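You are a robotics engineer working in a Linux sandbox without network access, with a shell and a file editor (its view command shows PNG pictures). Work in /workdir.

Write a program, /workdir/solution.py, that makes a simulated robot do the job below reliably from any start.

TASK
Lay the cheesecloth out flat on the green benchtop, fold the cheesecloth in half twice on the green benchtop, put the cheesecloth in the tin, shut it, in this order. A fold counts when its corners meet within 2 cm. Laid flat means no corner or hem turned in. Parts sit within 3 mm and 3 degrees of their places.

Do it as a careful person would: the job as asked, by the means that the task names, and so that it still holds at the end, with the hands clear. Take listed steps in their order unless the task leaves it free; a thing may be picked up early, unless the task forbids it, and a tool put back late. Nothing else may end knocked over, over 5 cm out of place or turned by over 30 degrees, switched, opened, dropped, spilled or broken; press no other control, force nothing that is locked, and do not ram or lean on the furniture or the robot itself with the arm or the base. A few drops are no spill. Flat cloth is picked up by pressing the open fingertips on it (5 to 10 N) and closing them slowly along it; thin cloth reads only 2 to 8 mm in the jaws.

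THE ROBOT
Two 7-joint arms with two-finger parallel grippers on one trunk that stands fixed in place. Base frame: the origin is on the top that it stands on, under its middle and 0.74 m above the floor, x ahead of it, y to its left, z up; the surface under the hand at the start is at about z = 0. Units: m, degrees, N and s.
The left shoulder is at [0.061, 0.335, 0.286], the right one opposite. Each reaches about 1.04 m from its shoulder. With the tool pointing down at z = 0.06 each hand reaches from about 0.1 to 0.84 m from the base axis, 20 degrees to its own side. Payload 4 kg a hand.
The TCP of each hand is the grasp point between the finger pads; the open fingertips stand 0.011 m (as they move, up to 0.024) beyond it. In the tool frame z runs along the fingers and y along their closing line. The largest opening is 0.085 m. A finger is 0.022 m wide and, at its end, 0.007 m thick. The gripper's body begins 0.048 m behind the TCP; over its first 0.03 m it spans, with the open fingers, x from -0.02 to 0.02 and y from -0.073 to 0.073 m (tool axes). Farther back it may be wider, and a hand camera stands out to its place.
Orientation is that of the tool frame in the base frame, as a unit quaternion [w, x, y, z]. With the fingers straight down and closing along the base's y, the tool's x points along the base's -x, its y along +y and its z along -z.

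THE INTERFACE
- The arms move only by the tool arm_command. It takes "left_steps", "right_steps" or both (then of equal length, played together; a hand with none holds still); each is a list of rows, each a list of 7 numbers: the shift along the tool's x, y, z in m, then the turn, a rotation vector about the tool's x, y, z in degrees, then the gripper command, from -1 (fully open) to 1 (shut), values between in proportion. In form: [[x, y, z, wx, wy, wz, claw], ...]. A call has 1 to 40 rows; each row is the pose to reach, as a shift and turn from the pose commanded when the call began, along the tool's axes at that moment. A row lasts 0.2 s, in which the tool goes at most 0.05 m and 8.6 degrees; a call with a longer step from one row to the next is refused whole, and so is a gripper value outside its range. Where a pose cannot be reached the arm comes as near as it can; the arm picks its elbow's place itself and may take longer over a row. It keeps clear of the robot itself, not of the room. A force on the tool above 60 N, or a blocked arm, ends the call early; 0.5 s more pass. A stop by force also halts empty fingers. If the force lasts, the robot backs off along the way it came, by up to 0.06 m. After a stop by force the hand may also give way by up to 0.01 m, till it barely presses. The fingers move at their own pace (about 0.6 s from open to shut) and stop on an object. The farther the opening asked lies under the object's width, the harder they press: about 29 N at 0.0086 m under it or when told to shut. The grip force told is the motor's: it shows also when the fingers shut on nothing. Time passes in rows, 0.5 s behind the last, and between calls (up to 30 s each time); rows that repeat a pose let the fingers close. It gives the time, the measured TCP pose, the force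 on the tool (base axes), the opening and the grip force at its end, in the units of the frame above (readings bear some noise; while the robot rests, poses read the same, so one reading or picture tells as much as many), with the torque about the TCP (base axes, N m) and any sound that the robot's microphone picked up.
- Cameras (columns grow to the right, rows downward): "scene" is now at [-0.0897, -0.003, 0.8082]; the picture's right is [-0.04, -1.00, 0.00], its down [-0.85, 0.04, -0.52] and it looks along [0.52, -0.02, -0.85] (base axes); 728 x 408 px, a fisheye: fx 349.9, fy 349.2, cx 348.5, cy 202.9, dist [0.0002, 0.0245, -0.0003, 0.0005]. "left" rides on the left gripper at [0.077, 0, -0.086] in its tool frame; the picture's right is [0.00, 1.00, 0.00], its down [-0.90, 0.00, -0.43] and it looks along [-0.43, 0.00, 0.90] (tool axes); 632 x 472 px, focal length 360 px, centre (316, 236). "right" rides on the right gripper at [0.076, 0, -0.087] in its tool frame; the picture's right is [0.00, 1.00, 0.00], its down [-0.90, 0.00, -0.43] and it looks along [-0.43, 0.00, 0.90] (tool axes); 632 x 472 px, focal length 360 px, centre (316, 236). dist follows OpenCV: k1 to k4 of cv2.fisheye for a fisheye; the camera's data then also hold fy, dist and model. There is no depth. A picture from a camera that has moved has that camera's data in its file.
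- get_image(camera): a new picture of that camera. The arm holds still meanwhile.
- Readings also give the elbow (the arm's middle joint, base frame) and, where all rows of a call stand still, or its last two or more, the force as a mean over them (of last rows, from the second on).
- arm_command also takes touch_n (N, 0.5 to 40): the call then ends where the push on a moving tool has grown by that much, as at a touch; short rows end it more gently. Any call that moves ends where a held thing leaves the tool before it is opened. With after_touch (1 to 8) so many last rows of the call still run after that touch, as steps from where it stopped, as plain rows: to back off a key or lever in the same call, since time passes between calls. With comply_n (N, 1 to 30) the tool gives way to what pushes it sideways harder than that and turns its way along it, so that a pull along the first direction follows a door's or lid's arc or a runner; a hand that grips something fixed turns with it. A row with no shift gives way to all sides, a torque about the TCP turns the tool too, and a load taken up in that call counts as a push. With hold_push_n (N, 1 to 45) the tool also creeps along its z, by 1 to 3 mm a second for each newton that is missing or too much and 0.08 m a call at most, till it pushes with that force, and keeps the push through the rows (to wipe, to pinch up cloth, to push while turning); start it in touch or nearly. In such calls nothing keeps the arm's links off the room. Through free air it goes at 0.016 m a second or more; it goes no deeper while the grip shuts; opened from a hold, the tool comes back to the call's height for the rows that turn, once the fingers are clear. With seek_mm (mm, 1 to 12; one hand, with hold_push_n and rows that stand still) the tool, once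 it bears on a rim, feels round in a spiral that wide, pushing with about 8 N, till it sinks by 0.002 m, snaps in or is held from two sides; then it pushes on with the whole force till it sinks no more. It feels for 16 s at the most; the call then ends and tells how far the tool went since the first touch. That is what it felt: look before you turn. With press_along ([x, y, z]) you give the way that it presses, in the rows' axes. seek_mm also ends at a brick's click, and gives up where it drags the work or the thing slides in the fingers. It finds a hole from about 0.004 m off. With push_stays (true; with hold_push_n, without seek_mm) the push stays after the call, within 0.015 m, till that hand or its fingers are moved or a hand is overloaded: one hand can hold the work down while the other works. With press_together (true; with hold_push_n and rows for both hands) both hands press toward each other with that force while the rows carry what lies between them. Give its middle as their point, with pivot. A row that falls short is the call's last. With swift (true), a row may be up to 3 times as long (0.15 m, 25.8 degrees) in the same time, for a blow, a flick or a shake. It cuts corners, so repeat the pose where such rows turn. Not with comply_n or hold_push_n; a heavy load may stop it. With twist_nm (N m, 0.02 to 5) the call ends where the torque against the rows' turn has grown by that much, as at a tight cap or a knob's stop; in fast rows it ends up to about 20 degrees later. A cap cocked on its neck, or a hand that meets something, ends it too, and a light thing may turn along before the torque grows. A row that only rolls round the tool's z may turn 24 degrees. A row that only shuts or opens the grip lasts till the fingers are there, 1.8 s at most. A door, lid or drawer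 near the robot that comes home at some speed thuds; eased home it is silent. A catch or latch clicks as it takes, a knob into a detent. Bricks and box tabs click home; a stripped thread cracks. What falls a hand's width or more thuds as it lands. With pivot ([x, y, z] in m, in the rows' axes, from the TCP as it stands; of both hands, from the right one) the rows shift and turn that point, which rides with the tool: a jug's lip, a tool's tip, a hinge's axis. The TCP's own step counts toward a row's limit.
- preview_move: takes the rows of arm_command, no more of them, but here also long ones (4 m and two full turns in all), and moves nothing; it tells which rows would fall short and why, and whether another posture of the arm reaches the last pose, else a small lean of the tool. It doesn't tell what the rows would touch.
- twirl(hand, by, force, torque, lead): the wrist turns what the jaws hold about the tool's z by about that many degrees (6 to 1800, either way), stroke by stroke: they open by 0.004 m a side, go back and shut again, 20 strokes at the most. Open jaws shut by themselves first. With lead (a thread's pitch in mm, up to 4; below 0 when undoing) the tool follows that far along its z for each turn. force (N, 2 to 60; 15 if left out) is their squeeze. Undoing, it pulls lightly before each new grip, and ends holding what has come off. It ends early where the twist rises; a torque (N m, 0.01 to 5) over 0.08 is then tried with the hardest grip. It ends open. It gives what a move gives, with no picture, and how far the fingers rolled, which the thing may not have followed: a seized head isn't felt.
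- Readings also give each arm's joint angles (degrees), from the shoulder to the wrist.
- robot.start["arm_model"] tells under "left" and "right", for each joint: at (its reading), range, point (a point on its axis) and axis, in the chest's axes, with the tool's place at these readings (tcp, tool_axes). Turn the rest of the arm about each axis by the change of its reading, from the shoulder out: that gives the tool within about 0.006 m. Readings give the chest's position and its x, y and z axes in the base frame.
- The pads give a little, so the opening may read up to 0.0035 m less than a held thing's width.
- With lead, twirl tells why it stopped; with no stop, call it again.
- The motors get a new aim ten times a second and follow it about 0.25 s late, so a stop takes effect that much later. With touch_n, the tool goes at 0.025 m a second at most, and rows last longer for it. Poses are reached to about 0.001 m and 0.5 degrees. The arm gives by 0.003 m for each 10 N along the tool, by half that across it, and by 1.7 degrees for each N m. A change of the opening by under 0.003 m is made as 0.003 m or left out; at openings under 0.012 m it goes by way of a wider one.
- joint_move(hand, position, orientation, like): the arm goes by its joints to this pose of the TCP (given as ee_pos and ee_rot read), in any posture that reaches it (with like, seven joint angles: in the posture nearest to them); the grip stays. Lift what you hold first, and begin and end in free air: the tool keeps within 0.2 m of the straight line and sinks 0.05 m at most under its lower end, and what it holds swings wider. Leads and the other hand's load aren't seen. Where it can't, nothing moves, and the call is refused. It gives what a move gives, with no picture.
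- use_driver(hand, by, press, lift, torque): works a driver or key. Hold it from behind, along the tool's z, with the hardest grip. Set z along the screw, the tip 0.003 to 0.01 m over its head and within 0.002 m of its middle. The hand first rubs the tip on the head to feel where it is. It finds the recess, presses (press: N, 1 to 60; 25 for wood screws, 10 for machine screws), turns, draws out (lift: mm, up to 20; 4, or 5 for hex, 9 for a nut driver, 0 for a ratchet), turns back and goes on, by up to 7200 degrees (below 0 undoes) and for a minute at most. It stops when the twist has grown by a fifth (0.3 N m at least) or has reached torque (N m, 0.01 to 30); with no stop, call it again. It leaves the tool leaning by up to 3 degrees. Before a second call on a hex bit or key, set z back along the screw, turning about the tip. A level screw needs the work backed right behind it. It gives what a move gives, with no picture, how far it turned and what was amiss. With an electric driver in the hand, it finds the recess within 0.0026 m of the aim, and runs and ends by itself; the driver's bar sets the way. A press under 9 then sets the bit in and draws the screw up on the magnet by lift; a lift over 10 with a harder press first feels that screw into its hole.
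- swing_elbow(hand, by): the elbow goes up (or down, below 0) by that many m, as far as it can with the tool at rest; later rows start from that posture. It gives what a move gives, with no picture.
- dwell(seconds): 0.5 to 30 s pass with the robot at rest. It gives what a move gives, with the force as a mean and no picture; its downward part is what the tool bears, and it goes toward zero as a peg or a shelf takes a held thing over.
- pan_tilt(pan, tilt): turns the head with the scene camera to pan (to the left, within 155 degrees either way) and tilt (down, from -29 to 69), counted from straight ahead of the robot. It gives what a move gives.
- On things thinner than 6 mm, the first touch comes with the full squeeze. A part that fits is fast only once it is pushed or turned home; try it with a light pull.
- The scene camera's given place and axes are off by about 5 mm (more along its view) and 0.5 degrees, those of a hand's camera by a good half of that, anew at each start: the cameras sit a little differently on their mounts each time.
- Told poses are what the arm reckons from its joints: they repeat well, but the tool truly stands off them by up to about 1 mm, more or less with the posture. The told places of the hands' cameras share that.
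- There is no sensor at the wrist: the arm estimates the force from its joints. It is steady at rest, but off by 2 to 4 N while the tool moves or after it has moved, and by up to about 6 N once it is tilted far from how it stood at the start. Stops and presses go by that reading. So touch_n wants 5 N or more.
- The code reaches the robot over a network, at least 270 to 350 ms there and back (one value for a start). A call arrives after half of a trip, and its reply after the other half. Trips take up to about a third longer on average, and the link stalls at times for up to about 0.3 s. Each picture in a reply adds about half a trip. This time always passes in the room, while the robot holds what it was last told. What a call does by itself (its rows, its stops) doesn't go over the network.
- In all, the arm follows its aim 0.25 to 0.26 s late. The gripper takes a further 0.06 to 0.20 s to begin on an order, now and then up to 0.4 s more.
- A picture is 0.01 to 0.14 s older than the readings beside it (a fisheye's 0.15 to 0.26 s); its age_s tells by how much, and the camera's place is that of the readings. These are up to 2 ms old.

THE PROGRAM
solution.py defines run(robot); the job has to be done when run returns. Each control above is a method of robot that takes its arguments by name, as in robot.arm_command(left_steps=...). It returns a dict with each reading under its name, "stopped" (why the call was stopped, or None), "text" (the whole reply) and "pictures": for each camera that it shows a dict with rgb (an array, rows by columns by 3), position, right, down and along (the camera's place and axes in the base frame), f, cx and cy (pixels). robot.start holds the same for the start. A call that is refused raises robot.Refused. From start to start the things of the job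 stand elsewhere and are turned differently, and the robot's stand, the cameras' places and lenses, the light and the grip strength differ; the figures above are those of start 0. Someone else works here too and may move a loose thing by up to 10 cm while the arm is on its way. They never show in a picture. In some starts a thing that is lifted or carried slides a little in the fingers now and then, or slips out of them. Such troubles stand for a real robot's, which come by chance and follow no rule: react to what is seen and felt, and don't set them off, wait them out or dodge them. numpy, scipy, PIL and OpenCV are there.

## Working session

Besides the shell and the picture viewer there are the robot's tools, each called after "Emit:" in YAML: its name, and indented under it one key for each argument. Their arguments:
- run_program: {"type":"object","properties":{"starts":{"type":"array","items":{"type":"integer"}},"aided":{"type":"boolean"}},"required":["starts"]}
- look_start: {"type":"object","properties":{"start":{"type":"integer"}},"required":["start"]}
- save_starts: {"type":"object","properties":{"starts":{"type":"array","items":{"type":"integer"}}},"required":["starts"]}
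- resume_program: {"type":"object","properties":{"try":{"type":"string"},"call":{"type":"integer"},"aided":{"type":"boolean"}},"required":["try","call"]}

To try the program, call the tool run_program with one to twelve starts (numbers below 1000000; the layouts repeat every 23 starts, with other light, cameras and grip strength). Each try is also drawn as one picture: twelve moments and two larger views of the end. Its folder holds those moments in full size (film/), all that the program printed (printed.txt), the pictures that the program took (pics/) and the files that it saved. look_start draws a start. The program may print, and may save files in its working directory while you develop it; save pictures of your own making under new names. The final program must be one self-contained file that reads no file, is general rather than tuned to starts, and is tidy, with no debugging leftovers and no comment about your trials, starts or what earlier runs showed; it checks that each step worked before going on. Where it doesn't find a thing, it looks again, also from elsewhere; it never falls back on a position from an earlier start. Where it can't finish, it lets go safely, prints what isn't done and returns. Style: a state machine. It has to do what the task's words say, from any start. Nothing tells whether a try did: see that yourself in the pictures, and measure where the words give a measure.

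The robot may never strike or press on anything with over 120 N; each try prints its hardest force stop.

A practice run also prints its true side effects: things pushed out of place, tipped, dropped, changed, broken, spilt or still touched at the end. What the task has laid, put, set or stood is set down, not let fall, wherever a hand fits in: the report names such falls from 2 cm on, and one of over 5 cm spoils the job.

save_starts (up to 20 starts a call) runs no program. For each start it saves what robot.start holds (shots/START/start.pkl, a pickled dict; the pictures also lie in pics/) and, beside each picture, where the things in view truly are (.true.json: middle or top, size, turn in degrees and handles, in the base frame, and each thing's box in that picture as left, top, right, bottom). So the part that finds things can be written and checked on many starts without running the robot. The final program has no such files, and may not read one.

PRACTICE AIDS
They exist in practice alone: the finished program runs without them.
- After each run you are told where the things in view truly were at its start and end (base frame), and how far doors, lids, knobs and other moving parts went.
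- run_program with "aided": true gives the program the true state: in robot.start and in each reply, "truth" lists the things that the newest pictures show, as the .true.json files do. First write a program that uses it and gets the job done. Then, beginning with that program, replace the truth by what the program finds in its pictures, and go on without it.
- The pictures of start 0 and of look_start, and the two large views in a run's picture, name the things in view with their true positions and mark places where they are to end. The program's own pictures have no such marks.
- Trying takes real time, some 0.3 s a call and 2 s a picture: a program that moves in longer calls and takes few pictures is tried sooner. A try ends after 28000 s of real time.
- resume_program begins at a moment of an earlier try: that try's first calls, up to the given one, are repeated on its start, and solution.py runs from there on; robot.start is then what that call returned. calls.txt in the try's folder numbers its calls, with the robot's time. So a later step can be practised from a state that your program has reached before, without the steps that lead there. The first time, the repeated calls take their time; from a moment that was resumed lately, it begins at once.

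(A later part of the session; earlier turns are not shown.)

```bash
cd /workdir; cat src/3_plan.py
```

```text
# ---------------------------------------------------------------- planning

# Laying the hanging cloth down: how far the hands are from their goal, and how high
LAYING = ((0.40, 0.38), (0.345, 0.315), (0.21, 0.14), (0.09, 0.04), (0.02, 0.012), (0.0, 0.006))
BITE, HEM_MARGIN, SIDE_MARGIN = 0.031, 0.006, 0.015
LID_ROOM = 0.035


@dataclass
class Pinch:
    """An open hand on the cloth, and the anchor, where its fingers will meet.

    At a hem the outer finger starts beside the cloth and ploughs all layers against the inner
    one. With top_only both fingers start on the cloth and gather its top layer alone.
    """
    pose: Pose
    anchor: np.ndarray
    inward: float
    cost: float
    top_only: bool


def pinches_at(hand, anchor, inward, bite=BITE, top_only=False):
    """The ways in which a hand can pinch at the anchor, closing along the inward heading."""
    way, gap = direction(inward), bite + HEM_MARGIN
    centre, lean = (anchor, 0 * way) if top_only else (anchor - way * gap / 2, -3 * way)
    options = [eased(hand, Pose(centre, 0.0, yaw, gap, lean)) for yaw in yaw_choices(hand, centre, inward + 90, 180)]
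    return [Pinch(pose, anchor, inward, cost, top_only) for cost, pose in options]


def fingers_fit(pinch, eyes):
    """Whether the fingers come down on the benchtop and clear of the tin and the lid."""
    along, across = direction(pinch.inward), leftward(direction(pinch.inward))

    def footprint(half_length, half_width):
        return np.array([pinch.pose.xy + a * half_length * along + b * half_width * across
                         for a, b in ((1, 1), (-1, 1), (-1, -1), (1, -1))])

    half = pinch.pose.gap / 2
    return (depth_inside(eyes.bench, footprint(half + 0.002, 0.003)).min() > 0
            and clearance(footprint(half + 0.028, 0.02 + length(pinch.pose.lean) * 0.0008), eyes.tin.outline()) > 0
            and clearance(footprint(half + 0.015, 0.016), eyes.lid.outline()) > 0)


@dataclass
class Workplace:
    """Where the flat cloth is to lie, the way it is laid, and the run-up that the arms allow."""
    centre: np.ndarray
    yaw: float
    run_up: float = LAYING[0][0]

    def point(self, ahead, left):
        return self.centre + ahead * direction(self.yaw) + left * direction(self.yaw + 90)

    def outline(self):
        return square(self.centre, self.yaw, CLOTH)

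    def laying(self, hand, span, yaw, stages=LAYING):
        """The poses in which a hand lays the cloth, holding it that span from the other, with their costs."""
        spots = [(min(back, self.run_up - max(0.0, CLOTH - BITE - z)), z) for back, z in stages]
        return [eased(hand, Pose(self.point(CLOTH / 2 - BITE - back, SIDE[hand] * span / 2), z, yaw, 0.0), z < 0.1)
                for back, z in spots]

    def reach_costs(self):
        """What it costs the arms to hang the cloth up here and to pinch each of its corners."""
        def cost(hand, ahead, z):
            spot = self.point(ahead, SIDE[hand] * (CLOTH / 2 - SIDE_MARGIN))
            return easiest(hand, Pose(spot, z, self.yaw + 90, 0.0), 180, z < 0.1)[0]
        inset = CLOTH / 2 - BITE / 2
        return [cost(hand, ahead, z) for hand in HANDS
                for ahead, z in ((-inset, 0.0), (inset, 0.0), (CLOTH / 2 - BITE - self.run_up, LAYING[0][1]))]


def workplaces(eyes):
    """Places for the flat cloth, by the room round them and the ease of reach. The lid may have to make way."""
    roomy = []
    for x, y, yaw in itertools.product(np.arange(0.28, 0.56, 0.015), np.arange(-0.18, 0.19, 0.02), range(-45, 46, 15)):
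        place = Workplace(np.array([x, y]), float(yaw))
        outline = place.outline()
        edge = ramp(depth_inside(eyes.bench, outline).min(), 0.04, 0.012)
        near_tin = ramp(clearance(outline, eyes.tin.outline()), 0.08, 0.025) if edge < 1 else 1
        if near_tin < 1:
            near_lid = ramp(clearance(outline, eyes.lid.outline()), 0.06, LID_ROOM)
            near_posts = max(ramp(length(place.point(-0.16, SIDE[hand] * 0.16) - SHOULDER[hand][:2]), 0.27, 0.1)
                             for hand in HANDS)
            room = edge ** 2 + near_tin ** 2 + 0.3 * min(near_lid, 1) + 0.02 * near_lid + abs(yaw) / 200 + 8 * y ** 2
            roomy.append((room + near_posts ** 2, room, place))
    rated = []
    for _, room, place in sorted(roomy, key=lambda entry: entry[0])[:80]:
        for run_up in (0.40, 0.365, 0.335):
            option = replace(place, run_up=run_up)
            costs = np.array(option.reach_costs())
            rated.append((room + (costs ** 2).sum() + 10 * ramp(costs.max(), 0.9, 1.9) + 3 * (0.40 - run_up), option))
            if costs[2::3].max() < 0.3:
                break
    return [place for _, place in sorted(rated, key=lambda entry: entry[0])]


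def tip_pinches(hand, tip, sense, top_only):
    """The ways to pinch a tip. A square one is pinched across the hem that follows (sense 1) or precedes it."""
    turn = sense * max(0.0, 45 - max(0.0, abs(tip.opening - 90) - 10))
    depth = 0.05 if top_only else 0.035 + 0.015 * ramp(tip.opening, 70, 40)
    anchor = tip.xy + depth * direction(tip.inward + 0.42 * turn)
    return pinches_at(hand, anchor, tip.inward + turn, top_only=top_only)


def hem_grips(cloth, place, eyes, top_only):
    """Two-handed grips on the tips that most likely end one hem, the best first.

    Each is its cost, the pinches, and the yaws in which the hands will lay the cloth.
    """
    tips = cloth.tips()[:8]
    reachable = {(hand, k, sense): [pinch for pinch in tip_pinches(hand, tip, sense, top_only)
                                    if pinch.cost < 1 and fingers_fit(pinch, eyes)]
                 for hand in HANDS for k, tip in enumerate(tips) for sense in (1, -1)}
    grips = []
    for first, second in itertools.permutations(range(len(tips)), 2):
        start, end = tips[first], tips[second]
        arc = (end.arc - start.arc) % cloth.girth
        passed = [tip.merit for tip in tips if 0 < (tip.arc - start.arc) % cloth.girth < arc]
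        doubt = (2 - start.merit - end.merit + 0.8 * ramp(abs(arc - CLOTH), 0.02, 0.27) + 0.6 * max(passed + [0.0])
                 + ramp(length(end.xy - start.xy), CLOTH + 0.015, CLOTH + 0.08))
        for turned_over in (False, True):
            left, right = (((first, 1), (second, -1)) if turned_over else ((second, -1), (first, 1)))
            options = [hem_grip(dict(zip(HANDS, pair)), place, turned_over)
                       for pair in itertools.product(reachable[("left", *left)], reachable[("right", *right)])]
            if any(options):
                cost, pinches, yaws = min(filter(None, options), key=lambda option: option[0])
                grips.append((doubt + cost, pinches, yaws))
    return sorted(grips, key=lambda grip: grip[0])


def hem_grip(pinches, place, turned_over):
    """The cost of lifting and laying the cloth with these pinches, or None where the arms cannot."""
    apart = pinches["left"].anchor - pinches["right"].anchor
    swing = abs(wrap(heading(apart) - place.yaw - 90))
    start = {hand: pinch.pose for hand, pinch in pinches.items()}
    if swing > 110 or crowding(start) > 1:
        return None
    inward = place.yaw if turned_over else place.yaw + 180
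    yaws = {hand: pinch.pose.yaw + wrap(inward - pinch.inward) for hand, pinch in pinches.items()}
    ends = {hand: place.laying(hand, length(apart), yaws[hand], (LAYING[0], LAYING[-1])) for hand in HANDS}
    hang = {hand: ends[hand][0][1] for hand in HANDS}
    costs = np.array([pinch.cost for pinch in pinches.values()] + [cost for hand in HANDS for cost, _ in ends[hand]]
                     + [max(crowding({hand: between(start[hand], hang[hand], share) for hand in HANDS})
                            for share in (0, 0.33, 0.67, 1))])
    return (0.4 * (costs ** 2).sum() + (swing / 180) ** 2, pinches, yaws) if costs.max() < 1 else None


def fold_grips(lifted, targets, spots, bite, eyes):
    """The cheapest pinches on the hem between the lifted corners, with the poses that lay it on the targets.

    Spots tells for each hand at what share of the hem it pinches. Returns the cost, the pinches
    and the poses, or None where the arms cannot do it.
    """
    across = unit(targets.mean(axis=0) - lifted.mean(axis=0))
    choices = []
    for hand, share in spots.items():
        anchor, goal = (ends[0] + share * (ends[1] - ends[0]) + sign * bite * across
                        for ends, sign in ((lifted, 1), (targets, -1)))
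        choices.append([(hand, pinch, *eased(hand, Pose(goal, 0.0, pinch.pose.yaw, 0.0)))
                        for pinch in pinches_at(hand, anchor, heading(across), bite) if fingers_fit(pinch, eyes)])
    options = []
    for choice in itertools.product(*choices):
        pinches, goals = {hand: pinch for hand, pinch, _, _ in choice}, {hand: goal for hand, _, _, goal in choice}
        costs = np.array([cost for _, pinch, end, _ in choice for cost in (pinch.cost, end)]
                         + [crowding({hand: pinch.pose for hand, pinch in pinches.items()}), crowding(goals)])
        if costs.max() < 1.05:
            options.append((float((costs ** 2).sum()), pinches, goals))
    return min(options, key=lambda option: option[0], default=None)


def knob_pose(centre, yaw, lean):
    """The open hand round the knob of a lid that lies on the benchtop, leaning toward its yaw."""
    return Pose(centre - direction(yaw) * 0.019 * math.sin(math.radians(lean)), 0.016 + abs(lean) * 0.0002,
                yaw, 0.075, direction(yaw) * lean)


def lid_grip(hand, lid, centre, yaw):
    """The cheapest grip that takes the lid to this centre and yaw: its cost, its first pose and its last."""
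    options = []
    turn = wrap(yaw - lid.yaw, 90)
    for lean in (0, 10, -10, 20, -20):
        for grip_yaw in yaw_choices(hand, lid.centre, lid.yaw, 22.5):
            start, end = knob_pose(lid.centre, grip_yaw, lean), knob_pose(centre, grip_yaw + turn, lean)
            cost = max(strain(hand, start), strain(hand, end)) + abs(lean) * 0.025
            options.append((cost + abs(grip_yaw - easiest_yaw(hand, lid.centre)) / 2000, start, end))
        if min(option[0] for option in options) < 0.25:
            break
    return min(options, key=lambda option: option[0])


def lid_move(eyes, keep_clear, to_hand=None):
    """A hand and a near, free spot for the lid, which to_hand must reach if it is given. None if there is none."""
    def reach(hand, centre):
        return easiest(hand, knob_pose(centre, 0.0, 0), 60)[0]

    posts = [square(foot, 0.0, 0.1) for foot in (np.zeros(2), *(SHOULDER[hand][:2] for hand in HANDS))]
    along, across = eyes.bench[1] - eyes.bench[0], eyes.bench[3] - eyes.bench[0]
    spots = []
    for a, b in itertools.product(*(np.arange(LID / 2 - 0.015, length(way) - LID / 2 + 0.02, 0.015)
                                    for way in (along, across))):
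        spot = Box(eyes.bench[0] + a * unit(along) + b * unit(across), heading(along), LID, LID_PLATE)
        cramp = max(ramp(depth_inside(eyes.bench, spot.outline()).min(), 0.02, -0.025),
                    *(ramp(clearance(spot.outline(), other), 0.05, 0.01)
                      for other in (eyes.tin.outline(), *posts, *keep_clear)))
        remote = ramp(length(spot.centre - SHOULDER[to_hand][:2]), 0.56, 0.8) if to_hand else 0.0
        spots += [(cramp ** 2 + remote + length(spot.centre - eyes.lid.centre), spot)] if cramp < 1 else []
    taking, options = {hand: reach(hand, eyes.lid.centre) for hand in HANDS}, []
    for (cost, spot), hand in itertools.product(sorted(spots, key=lambda entry: entry[0]), HANDS):
        if taking[hand] < 1 and all(cost < option[0] for option in options):
            costs = np.array([taking[hand], reach(hand, spot.centre), reach(to_hand or hand, spot.centre)])
            options += [(cost + 2 * (costs ** 2).sum(), hand, spot)] if costs.max() < 1 else []
    return min(options, key=lambda option: option[0])[1:] if options else None
```

```bash
cd /workdir; cat src/4_job.py; cat dev/9_dev.py; cat dev/build.sh; cat dev/sum.py
```

```text
# ---------------------------------------------------------------- the job

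FLAT, HALF = (0.335, 0.368), (0.162, 0.186)
STEPS = ("lay the cloth flat", "fold it once", "fold it again", "put it in the tin", "shut the tin")


class Job:
    """The state machine: each state is a method that returns the next one, or None at the end."""

    VISITS = {"survey": 4, "make_room": 4, "inspect": 14, "spread": 7, "fold_once": 3, "fold_again": 3,
              "stow": 2, "check_tin": 12, "take_out": 5, "bring_lid": 14, "shut": 8, "check_lid": 10, "finish": 2}

    def __init__(self, robot):
        self.robot = robot
        self.arms = Arms(robot)
        self.eyes = Eyes(robot, self.arms)
        self.visits = Counter()
        self.done = 0
        self.folds = []
        self.place = self.cloth = self.corners = self.expected = None
        self.last_area, self.stalls = 0.0, 0

    def run(self):
        state = self.survey
        while state:
            name = state.__name__
            self.visits[name] += 1
            try:
                if self.visits[name] > self.VISITS[name]:
                    raise Stuck(f"'{name}' was tried too often")
                state = state()
            except (Setback, self.robot.Refused) as trouble:
                print(f"{name}: {trouble}")
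                self.let_go()
                state = self.after(trouble)
            except Stuck as trouble:
                self.let_go()
                print(f"Stopped, as {trouble}. Not done: {', '.join(STEPS[self.done:])}.")
                return

    def after(self, trouble):
        """The state that looks at things anew after a setback."""
        if isinstance(trouble, Lost) or (self.place is None and self.done < 4):
            return self.survey
        return self.bring_lid if self.done >= 4 else self.inspect

    # ------------------------------------------------------------ states

    def survey(self):
        eyes, self.place = self.eyes, None
        eyes.survey()
        if self.done >= 4:
            return self.bring_lid
        self.cloth = eyes.search_cloth()
        if eyes.hand is None:
            eyes.calibrate()
        eyes.tin, _ = eyes.measure(eyes.tin, False, eyes.hand)
        return self.make_room

    def make_room(self):
        """Choose where to spread the cloth, and move the lid aside if it lies there."""
        eyes = self.eyes
        heap = [bounding_rectangle(self.cloth.outline)] if self.cloth else []
        for place in workplaces(eyes)[::2]:
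            free = clearance(place.outline(), eyes.lid.outline()) > LID_ROOM
            move = None if free else lid_move(eyes, [square(place.centre, place.yaw, CLOTH + 2 * LID_ROOM), *heap])
            if free or move:
                if move:
                    self.move_lid(*move, heap)
                self.place = place
                self.expected = (self.cloth.centre, place.yaw) if self.cloth else None
                return self.inspect
        raise Stuck("there is no room to lay the cloth flat")

    def inspect(self):
        """Look at the cloth and choose the step that its shape calls for."""
        cloth = self.cloth = self.look_at_cloth()
        if cloth is None:
            return self.check_tin
        shapes = ((FLAT, FLAT, self.fold_once), (FLAT, HALF, self.fold_again), (HALF, HALF, self.stow))
        for count, (long_side, short_side, state) in enumerate(shapes[:len(self.folds) + 1]):
            self.corners = cloth.shaped(long_side, short_side)
            if self.corners is not None and depth_inside(self.eyes.bench, self.corners).min() > 0:
                self.folds, self.done = self.folds[:count], count + 1
                self.last_area, self.stalls = 0.0, 0
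                return state
        self.folds, self.done = [], 0
        return self.spread

    def spread(self):
        """Hang the cloth up by two tips and lay it down; tips that were hidden come out that way."""
        self.stalls = 0 if self.cloth.area > self.last_area + 0.008 else self.stalls + 1
        self.last_area = max(self.last_area, self.cloth.area)
        top_only = self.stalls % 2 == 1 and self.cloth.area < 0.75 * CLOTH ** 2
        grips = hem_grips(self.cloth, self.place, self.eyes, top_only)
        self.expected = self.place.centre, self.place.yaw
        if not grips or self.stalls >= 5:
            self.last_area = 0.0
            self.pull_out(self.single_pinch(top_only))
        else:
            _, pinches, yaws = grips[min(self.stalls // 2, len(grips) - 1)]
            self.pinch(pinches)
            self.lay(yaws)
        return self.inspect

    def fold_once(self):
        """Both hands carry one hem over to the opposite one."""
        share = SIDE_MARGIN / CLOTH
        options = [(self.fold_option(k, dict(zip(hands, (share, 1 - share))), BITE), k)
                   for k in range(4) for hands in (HANDS, HANDS[::-1])]
        return self.fold([option for option, _ in options], 0.10, 0.006)

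    def fold_again(self):
        """One hand carries a short side over to the other, toward the tin if it can."""
        options = [self.fold_option(k, {hand: 0.5}, 0.034) for k, (a, b) in enumerate(sides(self.corners))
                   if length(b - a) < 0.75 * CLOTH for hand in HANDS]
        return self.fold(options, 0.05, 0.010)

    def stow(self):
        """Hang the packet up by a corner and draw it down into the tin, along the tin's diagonal."""
        eyes, arms, hand = self.eyes, self.arms, self.eyes.hand
        centre = self.corners.mean(axis=0)
        corner = max(self.corners, key=lambda point: STOW_SIGN * (point - centre) @ sum(self.folds))
        inward, half, bite = heading(centre - corner), CLOTH / 2 / math.sqrt(2), STOW_BITE
        options = []
        for pinch, k in itertools.product(pinches_at(hand, corner + bite * direction(inward), inward, bite), range(4)):
            way = eyes.tin.yaw + 45 + 90 * k
            turn = wrap(way + STOW_TURN - inward)
            path = [eased(hand, Pose(eyes.tin.centre + ahead * direction(way), z, pinch.pose.yaw + turn, 0.0), z < 0.1)
                    for ahead, z in ((0.01 - half, 0.30), (0.01 - half, 0.23), (0.05 - half, 0.16), (0.0, 0.087),
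                                     (half - bite - 0.01, 0.03), (half - bite + 0.005, 0.014))]
            cost = pinch.cost ** 2 + max(cost for cost, _ in path) ** 2 + abs(turn) / 1000
            options.append((cost, pinch, [pose for _, pose in path], direction(way)))
        _, pinch, path, way = min(options, key=lambda option: option[0])
        self.pinch({hand: pinch})
        held = arms.pose[hand].but(lean=(0.0, 0.0))
        self.carry(Leg({hand: held.shifted(0.04 * direction(inward), z=0.15)}, 0.02),
                   Leg({hand: eased(hand, held.shifted(0.1 * direction(inward), z=0.30), False)[1]}, 0.02),
                   Leg({hand: path[0]}, 0.025, arc=True), Leg({hand: path[0]}, rows=3))
        self.carry(*(Leg({hand: pose}, 0.015) for pose in path[1:]))
        self.release({hand: STOW_SWEEP * way}, 0.07)
        return self.check_tin

    def check_tin(self):
        """See whether the folded cloth lies inside the tin."""
        eyes = self.eyes
        eyes.tin, view = eyes.measure(eyes.tin, False, eyes.hand)
        self.cloth = find_cloth_in_tin(view, eyes.tin)
        outside = eyes.cloth_in(view, eyes.tin.centre, 0.22, 0.001)
        if self.cloth is None or outside is not None:
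            self.expected = None
            return self.inspect
        if len(self.folds) == 2 and self.cloth.area > 0.8 * CLOTH ** 2 / 4:
            self.done = 4
            return self.bring_lid
        return self.take_out

    def take_out(self):
        """The cloth lies in the tin, but not folded: back onto the benchtop with it."""
        self.folds, self.done, self.last_area = [], 0, 0.0
        hand, tin = self.eyes.hand, self.eyes.tin
        anchor = tin.centre + (self.cloth.centre - tin.centre) * min(1.0, 0.06 / length(self.cloth.centre - tin.centre))
        self.expected = self.place.centre, self.place.yaw
        self.pull_out((hand, min(pinches_at(hand, anchor, tin.yaw, top_only=True), key=lambda pinch: pinch.cost)))
        return self.inspect

    def bring_lid(self):
        """Where the hand at the tin does not reach the lid, the other hand brings it over."""
        eyes = self.eyes
        if lid_grip(eyes.hand, eyes.lid, eyes.tin.centre, eyes.tin.yaw)[0] < 0.6 + 0.1 * self.visits["bring_lid"]:
            return self.shut
        move = lid_move(eyes, [], eyes.hand)
        if move is None:
            raise Stuck("the lid is out of reach")
        self.move_lid(*move, [])
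        return self.bring_lid

    def shut(self):
        """Lower the lid into the tin. If it comes to rest on the rim, it goes back on the benchtop."""
        eyes, arms, hand = self.eyes, self.arms, self.eyes.hand
        eyes.tin, _ = eyes.measure(eyes.tin, False, hand)
        eyes.lid, _ = eyes.measure(eyes.lid, True, hand)
        cost, start, end = lid_grip(hand, eyes.lid, eyes.tin.centre, eyes.tin.yaw)
        if cost > 1.5:
            return self.bring_lid
        start, end = self.grasp_lid(hand, start, end)
        above = start.z + TIN_RIM + 0.012
        self.carry(Leg({hand: start.but(z=above)}, 0.015), Leg({hand: end.but(z=above)}, 0.025, arc=True),
                   Leg({hand: end.but(z=above)}, rows=2))
        arms.move({hand: end.but(z=above - 0.006)})
        arms.move(Leg({hand: end.but(z=start.z + TIN_RIM - 0.025)}, 0.003), touch=10)
        if abs(arms.pose[hand].z - start.z - (TIN_RIM - LID_PLUG)) > 0.004:
            arms.lift([hand], above - arms.pose[hand].z)
            self.set_lid_down(hand, start, above)
            raise Setback("the lid did not go into the tin")
        self.open_and_rise([hand], 0.075, 0.1)
        eyes.lid = replace(eyes.tin, size=LID, z=TIN_RIM + LID_PLATE - LID_PLUG)
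        return self.check_lid

    def check_lid(self):
        """See whether the lid sits level and in its place."""
        eyes = self.eyes
        eyes.lid, _ = eyes.measure(eyes.lid, True, eyes.hand)
        self.done = 5
        return self.finish

    def finish(self):
        self.arms.travel({hand: rest_pose(hand) for hand in HANDS}, within=0.1)
        print("Done: the cloth is folded twice and lies in the shut tin.")

    # ------------------------------------------------------------ handling the cloth

    def look_at_cloth(self):
        """The cloth as a hand camera sees it from above, or None where it is not on the benchtop."""
        eyes, cloth = self.eyes, None
        for attempt in range(4):
            if self.expected is None:
                cloth = eyes.search_cloth()
                if cloth is None:
                    return None
                self.expected = cloth.centre, self.place.yaw
            centre, yaw = self.expected
            height = (0.6, 0.5, 0.42)[len(self.folds)] if attempt == 0 else 0.62
            view = eyes.look_down(centre, height, yaw, 180.0)
            if eyes.boxes_moved(view):
                raise Lost("the tin or the lid has moved")
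            cloth = eyes.cloth_in(view, centre, 0.36, 0.001)
            if cloth and (cloth.whole or attempt >= 2):
                return cloth
            if cloth:
                a, b, c, _ = bounding_rectangle(cloth.outline)
                self.expected = (a + c) / 2, heading(min(b - a, c - b, key=length))
            else:
                self.expected = None
        return cloth

    def pinch(self, pinches):
        """Press the open fingers on the cloth, close them along it, and make sure that they hold it."""
        arms = self.arms
        idle = {hand: rest_pose(hand) for hand in HANDS if hand not in pinches}
        arms.travel({**idle, **{hand: pinch.pose.but(z=0.065) for hand, pinch in pinches.items()}})
        arms.move({hand: pinch.pose.but(z=0.006) for hand, pinch in pinches.items()}, touch=12)
        if max(arms.pose[hand].z for hand in pinches) > 0.035:
            raise Setback("the fingers met something above the cloth")
        push = 7 if any(pinch.top_only for pinch in pinches.values()) else 14
        arms.send([arms.all(pinches)] * 4, hold_push_n=push)
        arms.send([{hand: arms.pose[hand].shifted((pinch.anchor - pinch.pose.xy) * share, gap=pinch.pose.gap * (1 - share))
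                    for hand, pinch in pinches.items()} for share in (0.25, 0.5, 0.75, 1.0, 1.0)], hold_push_n=push)
        arms.lift(pinches, 0.02)
        if min(map(arms.opening, pinches)) < 0.001:
            raise Setback("the fingers closed on nothing")

    def carry(self, *legs):
        """Move with a load, which must stay in the fingers."""
        hands = {hand for leg in legs for hand in leg.poses}
        while not self.arms.move(*legs, watch=True) or min(map(self.arms.opening, hands)) < 0.001:
            raise Setback("the load slipped out of the fingers")

    def release(self, sweeps, height=0.05):
        """Open the fingers and stroke the pleat that they held flat."""
        opened = self.arms.all(sweeps, gap=0.03)
        swept = {hand: opened[hand].shifted(sweep) for hand, sweep in sweeps.items()}
        self.arms.move(Leg(opened, rows=2), Leg(swept, 0.008), {hand: pose.but(z=height) for hand, pose in swept.items()})

    def lay(self, yaws):
        """Hang the held hem up, draw it straight, and lay the cloth down away from the robot."""
        arms = self.arms

        def poses(span, stage):
            return {hand: self.place.laying(hand, span, yaws[hand], [stage])[0][1] for hand in HANDS}

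        def held_span():
            return length(arms.pose["left"].xy - arms.pose["right"].xy)

        span = held_span() - 0.008
        hang = poses(span, LAYING[0])
        self.carry(Leg({hand: between(arms.pose[hand], hang[hand], 0.15).but(z=0.13) for hand in HANDS}, 0.025),
                   Leg(hang, 0.03))
        if not arms.move(Leg(poses(CLOTH - 0.01, LAYING[0]), 0.004), touch=6):
            span = held_span() - 0.006
        else:
            span = CLOTH - 0.01
        self.carry(Leg(poses(span, LAYING[0]), rows=2),
                   *(Leg(poses(span, stage), 0.025 if stage[0] else 0.01) for stage in LAYING[1:]))
        self.release({hand: 0.035 * direction(self.place.yaw) for hand in HANDS})

    def single_pinch(self, top_only):
        """The best tip for one hand alone, or else the middle of the cloth."""
        options = [(pinch.cost - tip.merit, hand, pinch) for tip in self.cloth.tips() for hand in HANDS
                   for pinch in tip_pinches(hand, tip, 0, top_only)]
        options += [(pinch.cost + 2, hand, pinch) for hand in HANDS for inward in (0, 90)
                    for pinch in pinches_at(hand, self.cloth.centre, inward, top_only=True)]
        options = [option for option in options if option[2].cost < 1.2 and fingers_fit(option[2], self.eyes)]
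        if not options:
            raise Stuck("the cloth is out of reach")
        return min(options, key=lambda option: option[0])[1:]

    def pull_out(self, grip):
        """Hang the cloth up by one point and trail it over the workplace."""
        hand, pinch = grip
        self.pinch({hand: pinch})
        middle = easiest_yaw(hand, self.place.centre)
        path = [pose for _, pose in self.place.laying(hand, 0.1, np.clip(pinch.pose.yaw, middle - 90, middle + 90))]
        self.carry(Leg({hand: eased(hand, self.arms.pose[hand].but(z=0.3, lean=(0.0, 0.0)), False)[1]}, 0.03),
                   Leg({hand: path[0]}, 0.03, arc=True), *(Leg({hand: pose}, 0.025) for pose in path[1:]))
        self.release({hand: 0.02 * direction(self.place.yaw)})

    def fold_option(self, side, spots, bite):
        """The cost of folding that side over, with the pinches, the goals and where the cloth will lie."""
        lifted, targets = self.corners[[side, (side + 1) % 4]], self.corners[[(side + 3) % 4, (side + 2) % 4]]
        grips = fold_grips(lifted, targets, spots, bite, self.eyes)
        if grips is None:
            return None
        cost, pinches, goals = grips
        centre = 0.25 * lifted.mean(axis=0) + 0.75 * targets.mean(axis=0)
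        cost += 0.5 * abs(length(centre - SHOULDER[self.eyes.hand][:2]) - 0.45)
        return cost, pinches, goals, centre, unit(targets.mean(axis=0) - lifted.mean(axis=0)), bite

    def fold(self, options, height, rest):
        """Carry the pinched hem over in a low arc, and let it go at the height of the layers under it."""
        if not any(options):
            self.folds, self.done = [], 0
            return self.spread
        _, pinches, goals, centre, across, bite = min(filter(None, options), key=lambda option: option[0])
        self.folds.append(across)
        self.expected = centre, heading(across)
        self.pinch(pinches)
        start = self.arms.all(pinches)
        self.carry(*(Leg({hand: between(start[hand], goals[hand], share).but(z=z) for hand in pinches}, step)
                     for share, z, step in ((0.03, 0.02, 0.01), (0.2, 0.7 * height, 0.02), (0.5, height, 0.02),
                                            (0.8, 0.6 * height, 0.02), (0.97, rest + 0.014, 0.02), (1.0, rest, 0.007))))
        self.release({hand: (bite + 0.008) * across for hand in pinches})
        return self.inspect

    # ------------------------------------------------------------ handling the lid

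    def move_lid(self, hand, spot, obstacles):
        """Put the lid on a free spot, carrying it no higher than the things on the way demand."""
        eyes = self.eyes
        eyes.lid, _ = eyes.measure(eyes.lid, True, hand)
        _, start, end = lid_grip(hand, eyes.lid, spot.centre, spot.yaw)
        way = [between(start, end, share, SHOULDER[hand][:2]) for share in np.linspace(0, 1, 15)]
        free = all(clearance(square(pose.xy, eyes.lid.yaw + pose.yaw - start.yaw, LID), other) > 0.005
                   for pose in way for other in (eyes.tin.outline(), *obstacles))
        start, end = self.grasp_lid(hand, start, end)
        above = start.z + (0.015 if free else 0.075)
        self.carry(Leg({hand: start.but(z=above)}, 0.015))
        eyes.lid = spot
        self.set_lid_down(hand, end, above)

    def grasp_lid(self, hand, start, end):
        """Close the hand on the knob; returns the two poses with the fingers shut."""
        arms = self.arms
        arms.travel({hand: start.but(z=TIN_RIM + 0.012)})
        if not arms.move({hand: start}, touch=8):
            raise Setback("the fingers met something at the knob")
        arms.move(Leg({hand: start.but(gap=KNOB + 0.01)}), Leg({hand: start.but(gap=0.0)}, rows=2))
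        if abs(arms.opening(hand) - KNOB) > 0.004:
            raise Setback("the knob is not between the fingers")
        return start.but(gap=0.0), end.but(gap=0.0)

    def set_lid_down(self, hand, pose, above):
        self.carry(Leg({hand: pose.but(z=above)}, 0.025, arc=True), Leg({hand: pose.but(z=pose.z + 0.012)}, 0.015))
        self.arms.move(Leg({hand: pose.but(z=pose.z - 0.002)}, 0.004), touch=8)
        self.open_and_rise([hand], 0.075, 0.1)

    # ------------------------------------------------------------ letting go

    def open_and_rise(self, hands, gap, by):
        self.arms.move(Leg(self.arms.all(hands, gap=gap), rows=2), within=1.0)
        self.arms.lift(hands, by)

    def let_go(self):
        """Lower whatever the hands hold until it rests, open them and lift them clear."""
        arms = self.arms
        try:
            for hand in HANDS:
                if arms.gap[hand] == 0 and arms.opening(hand) > 0.001 and arms.pose[hand].z > 0.015:
                    arms.move({hand: arms.pose[hand].but(z=min(arms.pose[hand].z, 0.12))}, within=1.0)
                    arms.move({hand: arms.pose[hand].but(z=0.012)}, touch=8, within=1.0)
            for hand in HANDS:
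                if arms.pose[hand].z < 0.13 or arms.gap[hand] == 0:
                    self.open_and_rise([hand], max(arms.gap[hand], arms.opening(hand) + 0.03), max(0.0, 0.13 - arms.pose[hand].z))
            arms.raise_elbows()
        except (Setback, self.robot.Refused) as trouble:
            print(f"letting go: {trouble}")


STOW_SIGN, STOW_BITE, STOW_TURN, STOW_SWEEP = 1, 0.05, 180, 0.02


def run(robot):
    Job(robot).run()


# ================================================================ development only
import os, time, traceback, json, pickle
_log = open("log.txt", "w")
def say(*a): print(*a, file=_log, flush=True)
def _r(a, n=3): return np.round(np.asarray(a, float), n).tolist()
def claim(name):
    for i in range(1000):
        try: os.mkdir('/tmp/claim_%s_%d' % (name, i)); return i
        except FileExistsError: pass
class Spy:
    def __init__(s, robot): s.r = robot; s.start = robot.start; s.Refused = robot.Refused; s.truth = {}; s.t = 0; s.n = 0; s.keep(robot.start)
    def keep(s, r):
        s.t = r.get("t", s.t)
        for a in r.get("truth", []) or []: s.truth[a["name"]] = a
    def __getattr__(s, name):
        def call(**k):
            r = getattr(s.r, name)(**k); s.keep(r); s.n += 1
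            if name == "arm_command":
                hs = [h for h in HANDS if h + "_steps" in k]
                say("    #%d t=%.1f rows=%d" % (s.n, r["t"], len(k[hs[0] + "_steps"])), {a: b for a, b in k.items() if "steps" not in a} or "", (r["stopped"] or "")[:70],
                    *[(h[0], _r(r[h + "_ee_pos"]), _r(r[h + "_force"], 0), r[h + "_opening"]) for h in hs])
            else: say("    #%d" % s.n, name, k)
            return r
        return call
def cloth_truth():
    c = SPY.truth.get("cheesecloth")
    return c and {k: c.get(k) for k in ("own_corners", "lies_open", "top_z")}
def wrap_method(cls, name, before=None, after=None):
    old = getattr(cls, name)
    def new(self, *a, **k):
        if before: before(self, *a, **k)
        r = old(self, *a, **k)
        if after: after(self, r, *a, **k)
        return r
    new.__name__ = name; setattr(cls, name, new)
_shots = [0]
def draw_cloth(cloth, tag, marks=()):
    im = np.exp(np.dstack([cloth.seen.light + cloth.seen.not_red - cloth.seen.not_blue, cloth.seen.light + cloth.seen.not_red + 0.27, cloth.seen.light])) * 90
    im = np.ascontiguousarray(np.uint8(np.clip(im * cloth.seen.valid[..., None], 0, 255))); g = cloth.grid
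    pt = lambda p: tuple(map(int, g.cells(p)))
    for t in cloth.tips()[:8]: cv2.circle(im, pt(t.xy), int(4 + 8 * max(0, t.merit)), (0, 255, 255), 1)
    c = cloth_truth()
    for p in (c["own_corners"] if c else []): cv2.drawMarker(im, pt(p[:2]), (0, 0, 255), cv2.MARKER_CROSS, 9, 1)
    for h, p in marks:
        d = direction(p.inward) * p.pose.gap / 2; cv2.line(im, pt(p.pose.xy - d), pt(p.pose.xy + d), (255, 0, 0) if h == "left" else (255, 255, 0), 3)
    im = np.ascontiguousarray(im[::-1, ::-1].transpose(1, 0, 2)); k = (len(im) - 560) // 2
    cv2.imwrite("v%02d_%s.png" % (_shots[0], tag), im[k:-k, k:-k] if k > 0 else im)
def describe(cloth):
    try:
        q = cloth.corners()
        say("  SHAPE area %.4f whole %s sides %s blunt %s wavy %.4f creases %d corners %s" % (cloth.area, cloth.whole, _r([length(b - a) for a, b in sides(q)], 4), _r(cloth.blunting(q)), cloth.waviness(q), len(cloth.creases(0.006)), _r(q)))
    except Exception as e: say("  SHAPE area %.4f" % cloth.area, e)
    say("  TRUE", json.dumps(cloth_truth()))
def after_look(job, cloth):
    _shots[0] += 1
    if cloth: describe(cloth); draw_cloth(cloth, "cloth")
def after_measure(eyes, r, box, is_lid, hand):
    b = r[0]; t = SPY.truth.get("blue tin lid" if is_lid else "tin")
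    say("  BOX", "lid" if is_lid else "tin", hand, _r(b.centre, 4), "z %.4f tilt %.2f" % (b.z, b.tilt()), t and ("err", _r((b.centre - t["centre"][:2]) * 1000, 1), round(wrap(b.yaw - t["yaw"], 90), 2), "true", t["centre"], t.get("tilt")))
def after_tin(job, r):
    _shots[0] += 1
    if job.cloth: describe(job.cloth); draw_cloth(job.cloth, "tin")
for _n in Job.VISITS: wrap_method(Job, _n, before=lambda job, _n=_n: say("STATE", _n, "t=%.1f" % SPY.t, "real=%.0f" % (time.time() - T0)))
wrap_method(Job, "look_at_cloth", after=after_look)
wrap_method(Job, "check_tin", after=after_tin)
wrap_method(Job, "pinch", before=lambda job, p: (draw_cloth(job.cloth, "cloth", p.items()), say("  PINCH", [(h, _r(x.anchor), round(x.inward), round(x.pose.yaw), _r(x.pose.lean, 0), round(x.cost, 2), x.top_only) for h, x in p.items()])))
wrap_method(Job, "release", before=lambda job, *a: say("  HELD", json.dumps(cloth_truth())))
wrap_method(Job, "make_room", after=lambda job, r: say("  PLACE", job.place, "bench", _r(job.eyes.bench), "mount", {h: _r(m, 4) for h, m in job.eyes.mount.items()}, "lid", job.eyes.lid, SPY.truth.get("green benchtop")))
wrap_method(Eyes, "measure", after=after_measure)
_print = print
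def print(*a, **k):
    if "file" not in k: say("PRINT", *a)
    else: _print(*a, **k)
def run(robot):
    global SPY, T0
    SPY, T0 = Spy(robot), time.time()
    exec(open("/workdir/dev/variant.py").read(), globals())
    try: Job(SPY).run()
    except Exception: say("CRASH", traceback.format_exc())
    say("END t=%.1f real=%.0f" % (SPY.t, time.time() - T0), json.dumps(cloth_truth()), SPY.truth.get("blue tin lid"), SPY.truth.get("tin"))
#!/bin/bash
cd /workdir; if [ "$1" = final ]; then cat src/[1-4]_*.py > solution.py; else cat src/[1-4]_*.py dev/9_dev.py > solution.py; fi; python3 -m py_compile solution.py && wc -l solution.py
import sys, glob, re, json
import numpy as np
for d in sorted(glob.glob('/workdir/runs/%s_*'%sys.argv[1]), key=lambda s:int(s.split('start')[-1])):
    out=[]
    for l in open(d+'/log.txt'):
        if l.startswith('STATE'):
            n=l.split()[1]
            if n not in('inspect',): out.append(n)
        elif l.startswith('  TRUE'):
            t=json.loads(l[7:])
            if t:
                c=np.array(t['own_corners']); sp=max(np.linalg.norm(a-b) for a in c for b in c); sx=max(np.linalg.norm((a-b)[:2]) for a in c for b in c)
                pr=sorted(np.linalg.norm(c[i]-c[j]) for i in range(4) for j in range(i))
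                out.append('[%d%%'%(t['lies_open']*100)+(' K%.0f/%.0f'%(sp*1000,sx*1000) if sp<0.08 else ' p%.0f,%.0f'%(pr[0]*1000,pr[1]*1000) if pr[1]<0.07 and t['lies_open']>0.4 else '')+']')
        elif l.startswith('PRINT'): out.append('<'+l[6:].strip()[:75]+'>')
        elif l.startswith('CRASH'): out.append('CRASH')
        elif l.startswith('END'): out.append(' '.join(l.split()[1:3]))
    print(d.split('start')[-1]+':',' '.join(out))
```

```bash
cd /workdir; python3 dev/sum.py 036; ls runs | tail -15; ls runs/036_start4; grep -n "fell short" -B12 runs/036_start4/log.txt | cut -c1-220 | head -60
```

```text
0: survey make_room [25%] spread [31%] spread [42%] spread [45%] spread [43%] spread [83%] spread [88%] spread [97%] <Stopped, as 'spread' was tried too often. Not done: lay the cloth flat, fol> t=307.4 real=738
1: survey make_room [27%] spread [47%] spread [97%] fold_once [49% p19,19] fold_again [25% K20/17] spread <spread: the load slipped out of the fingers> [26%] spread [57%] spread [92%] spread [95%] fold_once <fold_once: the left hand fell short of its pose> [95%] fold_once [52% p29,34] spread [53% p31,68] <Stopped, as 'spread' was tried too often. Not done: lay the cloth flat, fol> t=437.3 real=959
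2: survey make_room [28%] spread [27%] spread <spread: the left hand fell short of its pose> [27%] spread [44%] spread [33%] spread [56%] spread [91%] spread [90%] <Stopped, as 'spread' was tried too often. Not done: lay the cloth flat, fol> t=338.4 real=829
3: survey make_room <make_room: the load slipped out of the fingers> survey make_room [26%] spread [91%] spread [97%] fold_once [49% p15,20] spread [51% p10,14] spread [46%] spread [66%] spread [68%] spread [79%] <Stopped, as 'spread' was tried too often. Not done: lay the cloth flat, fol> t=409.2 real=912
4: survey make_room [28%] spread [97%] spread [96%] spread [98%] spread [94%] spread <inspect: the left hand fell short of its pose> <inspect: the left hand fell short of its pose> <inspect: the left hand fell short of its pose> <inspect: the left hand fell short of its pose> <inspect: the left hand fell short of its pose> <inspect: the left hand fell short of its pose> <inspect: the left hand fell short of its pose> <inspect: the left hand fell short of its pose> <inspect: the left hand fell short of its pose> <Stopped, as 'inspect' was tried too often. Not done: lay the cloth flat, fo> t=268.6 real=601
5: survey make_room [27%] spread [38%] spread [41%] spread [43%] spread [49%] spread [34%] spread <spread: the left hand fell short of its pose> [17%] spread <spread: the left hand fell short of its pose> [21%] <Stopped, as 'spread' was tried too often. Not done: lay the cloth flat, fol> t=324.8 real=731
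7: survey make_room [27%] spread <spread: the left hand fell short of its pose> <inspect: the left hand fell short of its pose> <inspect: the left hand fell short of its pose> <inspect: the left hand fell short of its pose> <inspect: the left hand fell short of its pose> <inspect: the left hand fell short of its pose> <inspect: the left hand fell short of its pose> <inspect: the left hand fell short of its pose> <inspect: the left hand fell short of its pose> <inspect: the left hand fell short of its pose> <inspect: the left hand fell short of its pose> <inspect: the left hand fell short of its pose> <inspect: the left hand fell short of its pose> <inspect: the left hand fell short of its pose> <Stopped, as 'inspect' was tried too often. Not done: lay the cloth flat, fo> t=105.1 real=167
8: survey make_room [28%] spread [42%] spread [47%] spread [46%] spread <spread: the load slipped out of the fingers> [28%] spread [30%] spread <spread: the load slipped out of the fingers> [34%] spread [77%] <Stopped, as 'spread' was tried too often. Not done: lay the cloth flat, fol> t=363.4 real=901
13: survey make_room [27%] spread [75%] spread [41%] spread <spread: the fingers closed on nothing> [41%] spread [41%] spread [45%] spread [51%] spread [40%] <Stopped, as 'spread' was tried too often. Not done: lay the cloth flat, fol> t=348.6 real=893
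14: survey make_room [25%] spread [46%] spread [98%] fold_once <fold_once: the left hand fell short of its pose> [98%] fold_once [51% p3,14] fold_again [25% K28/13] stow check_tin [26% K31/22] bring_lid bring_lid shut <shut: the load slipped out of the fingers> bring_lid shut <shut: the lid did not go into the tin> bring_lid shut <shut: the lid did not go into the tin> bring_lid shut check_lid finish <Done: the cloth is folded twice and lies in the shut tin.> t=426.6 real=790
16: survey make_room [28%] spread [45%] spread [42%] spread [45%] spread [98%] spread [96%] spread [95%] spread [96%] <Stopped, as 'spread' was tried too often. Not done: lay the cloth flat, fol> t=311.6 real=768
19: survey make_room [27%] spread [46%] spread [85%] spread [97%] fold_once [49% p7,10] fold_again [26%] stow check_tin [27%] bring_lid bring_lid shut <shut: the load slipped out of the fingers> bring_lid shut <shut: the load slipped out of the fingers> bring_lid shut <shut: the load slipped out of the fingers> bring_lid shut check_lid finish <Done: the cloth is folded twice and lies in the shut tin.> t=371.1 real=772
033_start157
034_start157
035_start157
036_start0
036_start1
036_start13
036_start14
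036_start16
036_start19
036_start2
036_start3
036_start4
036_start5
036_start7
036_start8
calls.txt
film
film.png
log.txt
pics
printed.txt
solution.py
v01_cloth.png
v02_cloth.png
v03_cloth.png
v04_cloth.png
v05_cloth.png
105-    #71 t=218.9 rows=20   ('l', [0.25, 0.113, 0.088], [-1.0, -1.0, 1.0], 0.0375) ('r', [0.278, -0.206, 0.088], [0.0, -0.0, 0.0], 0.0369)
106-    #72 t=222.3 rows=2 {'touch_n': 12}  ('l', [0.25, 0.115, 0.03], [-2.0, 0.0, -0.0], 0.0375) ('r', [0.278, -0.207, 0.029], [1.0, 1.0, 0.0], 0.0369)
107-    #73 t=223.9 rows=4 {'hold_push_n': 14}  ('l', [0.25, 0.114, 0.023], [-3.0, -1.0, 16.0], 0.0387) ('r', [0.279, -0.208, 0.026], [-1.0, 1.0, 14.0], 0.0375)
108-    #74 t=225.7 rows=5 {'hold_push_n': 14}  ('l', [0.269, 0.114, 0.025], [-5.0, -0.0, 14.0], 0.0087) ('r', [0.297, -0.208, 0.027], [-1.0, 3.0, 12.0], 0.0084)
109-    #75 t=226.9 rows=1   ('l', [0.268, 0.114, 0.041], [-1.0, -4.0, -1.0], 0.0028) ('r', [0.297, -0.208, 0.043], [-0.0, 4.0, -1.0], 0.0037)
110-    #76 t=231.0 rows=15   ('l', [0.159, 0.142, 0.404], [-1.0, -0.0, -2.0], 0.0028) ('r', [0.161, -0.175, 0.404], [0.0, 2.0, 1.0], 0.0037)
111-    #77 t=232.8 rows=3 {'touch_n': 6} stopped in row 3 (left hand): the force on the tool changed by as much ('l', [0.16, 0.144, 0.404], [1.0, -3.0, 0.0], 0.0028) ('r', [0.162, -0.184, 0.404], [1.0, 4.0, 0.0], 0.0037
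112-    #78 t=239.2 rows=28   ('l', [0.561, 0.142, 0.033], [-1.0, -1.0, 4.0], 0.0028) ('r', [0.562, -0.184, 0.033], [-2.0, 1.0, 2.0], 0.0037)
113-  HELD {"own_corners": [[0.554, -0.182, 0.003], [0.562, 0.145, 0.017], [0.265, 0.165, 0.002], [0.265, -0.189, 0.005]], "lies_open": 0.85, "top_z": 0.026}
114-    #79 t=242.9 rows=8   ('l', [0.596, 0.142, 0.073], [-2.0, -1.0, -1.0], 0.0295) ('r', [0.597, -0.184, 0.073], [-0.0, 1.0, -1.0], 0.0295)
115-STATE inspect t=242.9 real=567
116-    #80 t=246.7 rows=21   ('l', [0.488, 0.045, 0.32], [-3.0, -1.0, 0.0], 0.0853) ('r', [0.479, -0.523, 0.214], [-0.0, 2.0, 0.0], 0.0853)
117:PRINT inspect: the left hand fell short of its pose
118-    #81 swing_elbow {'hand': 'left', 'by': 0.3}
119-STATE inspect t=247.8 real=574
120-    #82 t=249.8 rows=10   ('l', [0.487, 0.043, 0.325], [-1.0, -1.0, -0.0], 0.0853) ('r', [0.448, -0.554, 0.222], [-1.0, 2.0, -1.0], 0.0853)
121:PRINT inspect: the left hand fell short of its pose
122-    #83 swing_elbow {'hand': 'left', 'by': 0.3}
123-STATE inspect t=250.9 real=578
124-    #84 t=252.2 rows=9   ('l', [0.486, 0.043, 0.328], [-2.0, -0.0, -0.0], 0.0853) ('r', [0.417, -0.579, 0.229], [-0.0, 2.0, -1.0], 0.0853)
125:PRINT inspect: the left hand fell short of its pose
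126-    #85 swing_elbow {'hand': 'left', 'by': 0.3}
127-STATE inspect t=253.3 real=582
128-    #86 t=254.5 rows=9   ('l', [0.483, 0.042, 0.332], [-2.0, 0.0, -1.0], 0.0853) ('r', [0.389, -0.598, 0.236], [-1.0, 1.0, -1.0], 0.0853)
129:PRINT inspect: the left hand fell short of its pose
130-    #87 swing_elbow {'hand': 'left', 'by': 0.3}
131-STATE inspect t=255.6 real=584
132-    #88 t=256.9 rows=9   ('l', [0.482, 0.04, 0.337], [-1.0, -0.0, 0.0], 0.0853) ('r', [0.364, -0.613, 0.242], [0.0, 1.0, -0.0], 0.0853)
133:PRINT inspect: the left hand fell short of its pose
134-    #89 swing_elbow {'hand': 'left', 'by': 0.3}
135-STATE inspect t=258.0 real=587
136-    #90 t=259.2 rows=8   ('l', [0.476, 0.038, 0.346], [-2.0, -2.0, 0.0], 0.0853) ('r', [0.339, -0.625, 0.247], [1.0, 1.0, 0.0], 0.0853)
137:PRINT inspect: the left hand fell short of its pose
138-    #91 swing_elbow {'hand': 'left', 'by': 0.3}
139-STATE inspect t=260.3 real=590
140-    #92 t=261.6 rows=8   ('l', [0.473, 0.036, 0.35], [-2.0, -0.0, -0.0], 0.0853) ('r', [0.318, -0.633, 0.252], [0.0, 2.0, -1.0], 0.0853)
141:PRINT inspect: the left hand fell short of its pose
142-    #93 swing_elbow {'hand': 'left', 'by': 0.3}
143-STATE inspect t=262.7 real=594
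144-    #94 t=264.1 rows=8   ('l', [0.472, 0.036, 0.354], [-0.0, 0.0, -1.0], 0.0853) ('r', [0.3, -0.64, 0.255], [1.0, 1.0, -0.0], 0.0853)
145:PRINT inspect: the left hand fell short of its pose
146-    #95 swing_elbow {'hand': 'left', 'by': 0.3}
147-STATE inspect t=265.2 real=597
148-    #96 t=266.4 rows=8   ('l', [0.47, 0.034, 0.357], [-1.0, -1.0, -0.0], 0.0853) ('r', [0.285, -0.644, 0.259], [-0.0, 0.0, 0.0], 0.0853)
149:PRINT inspect: the left hand fell short of its pose
```

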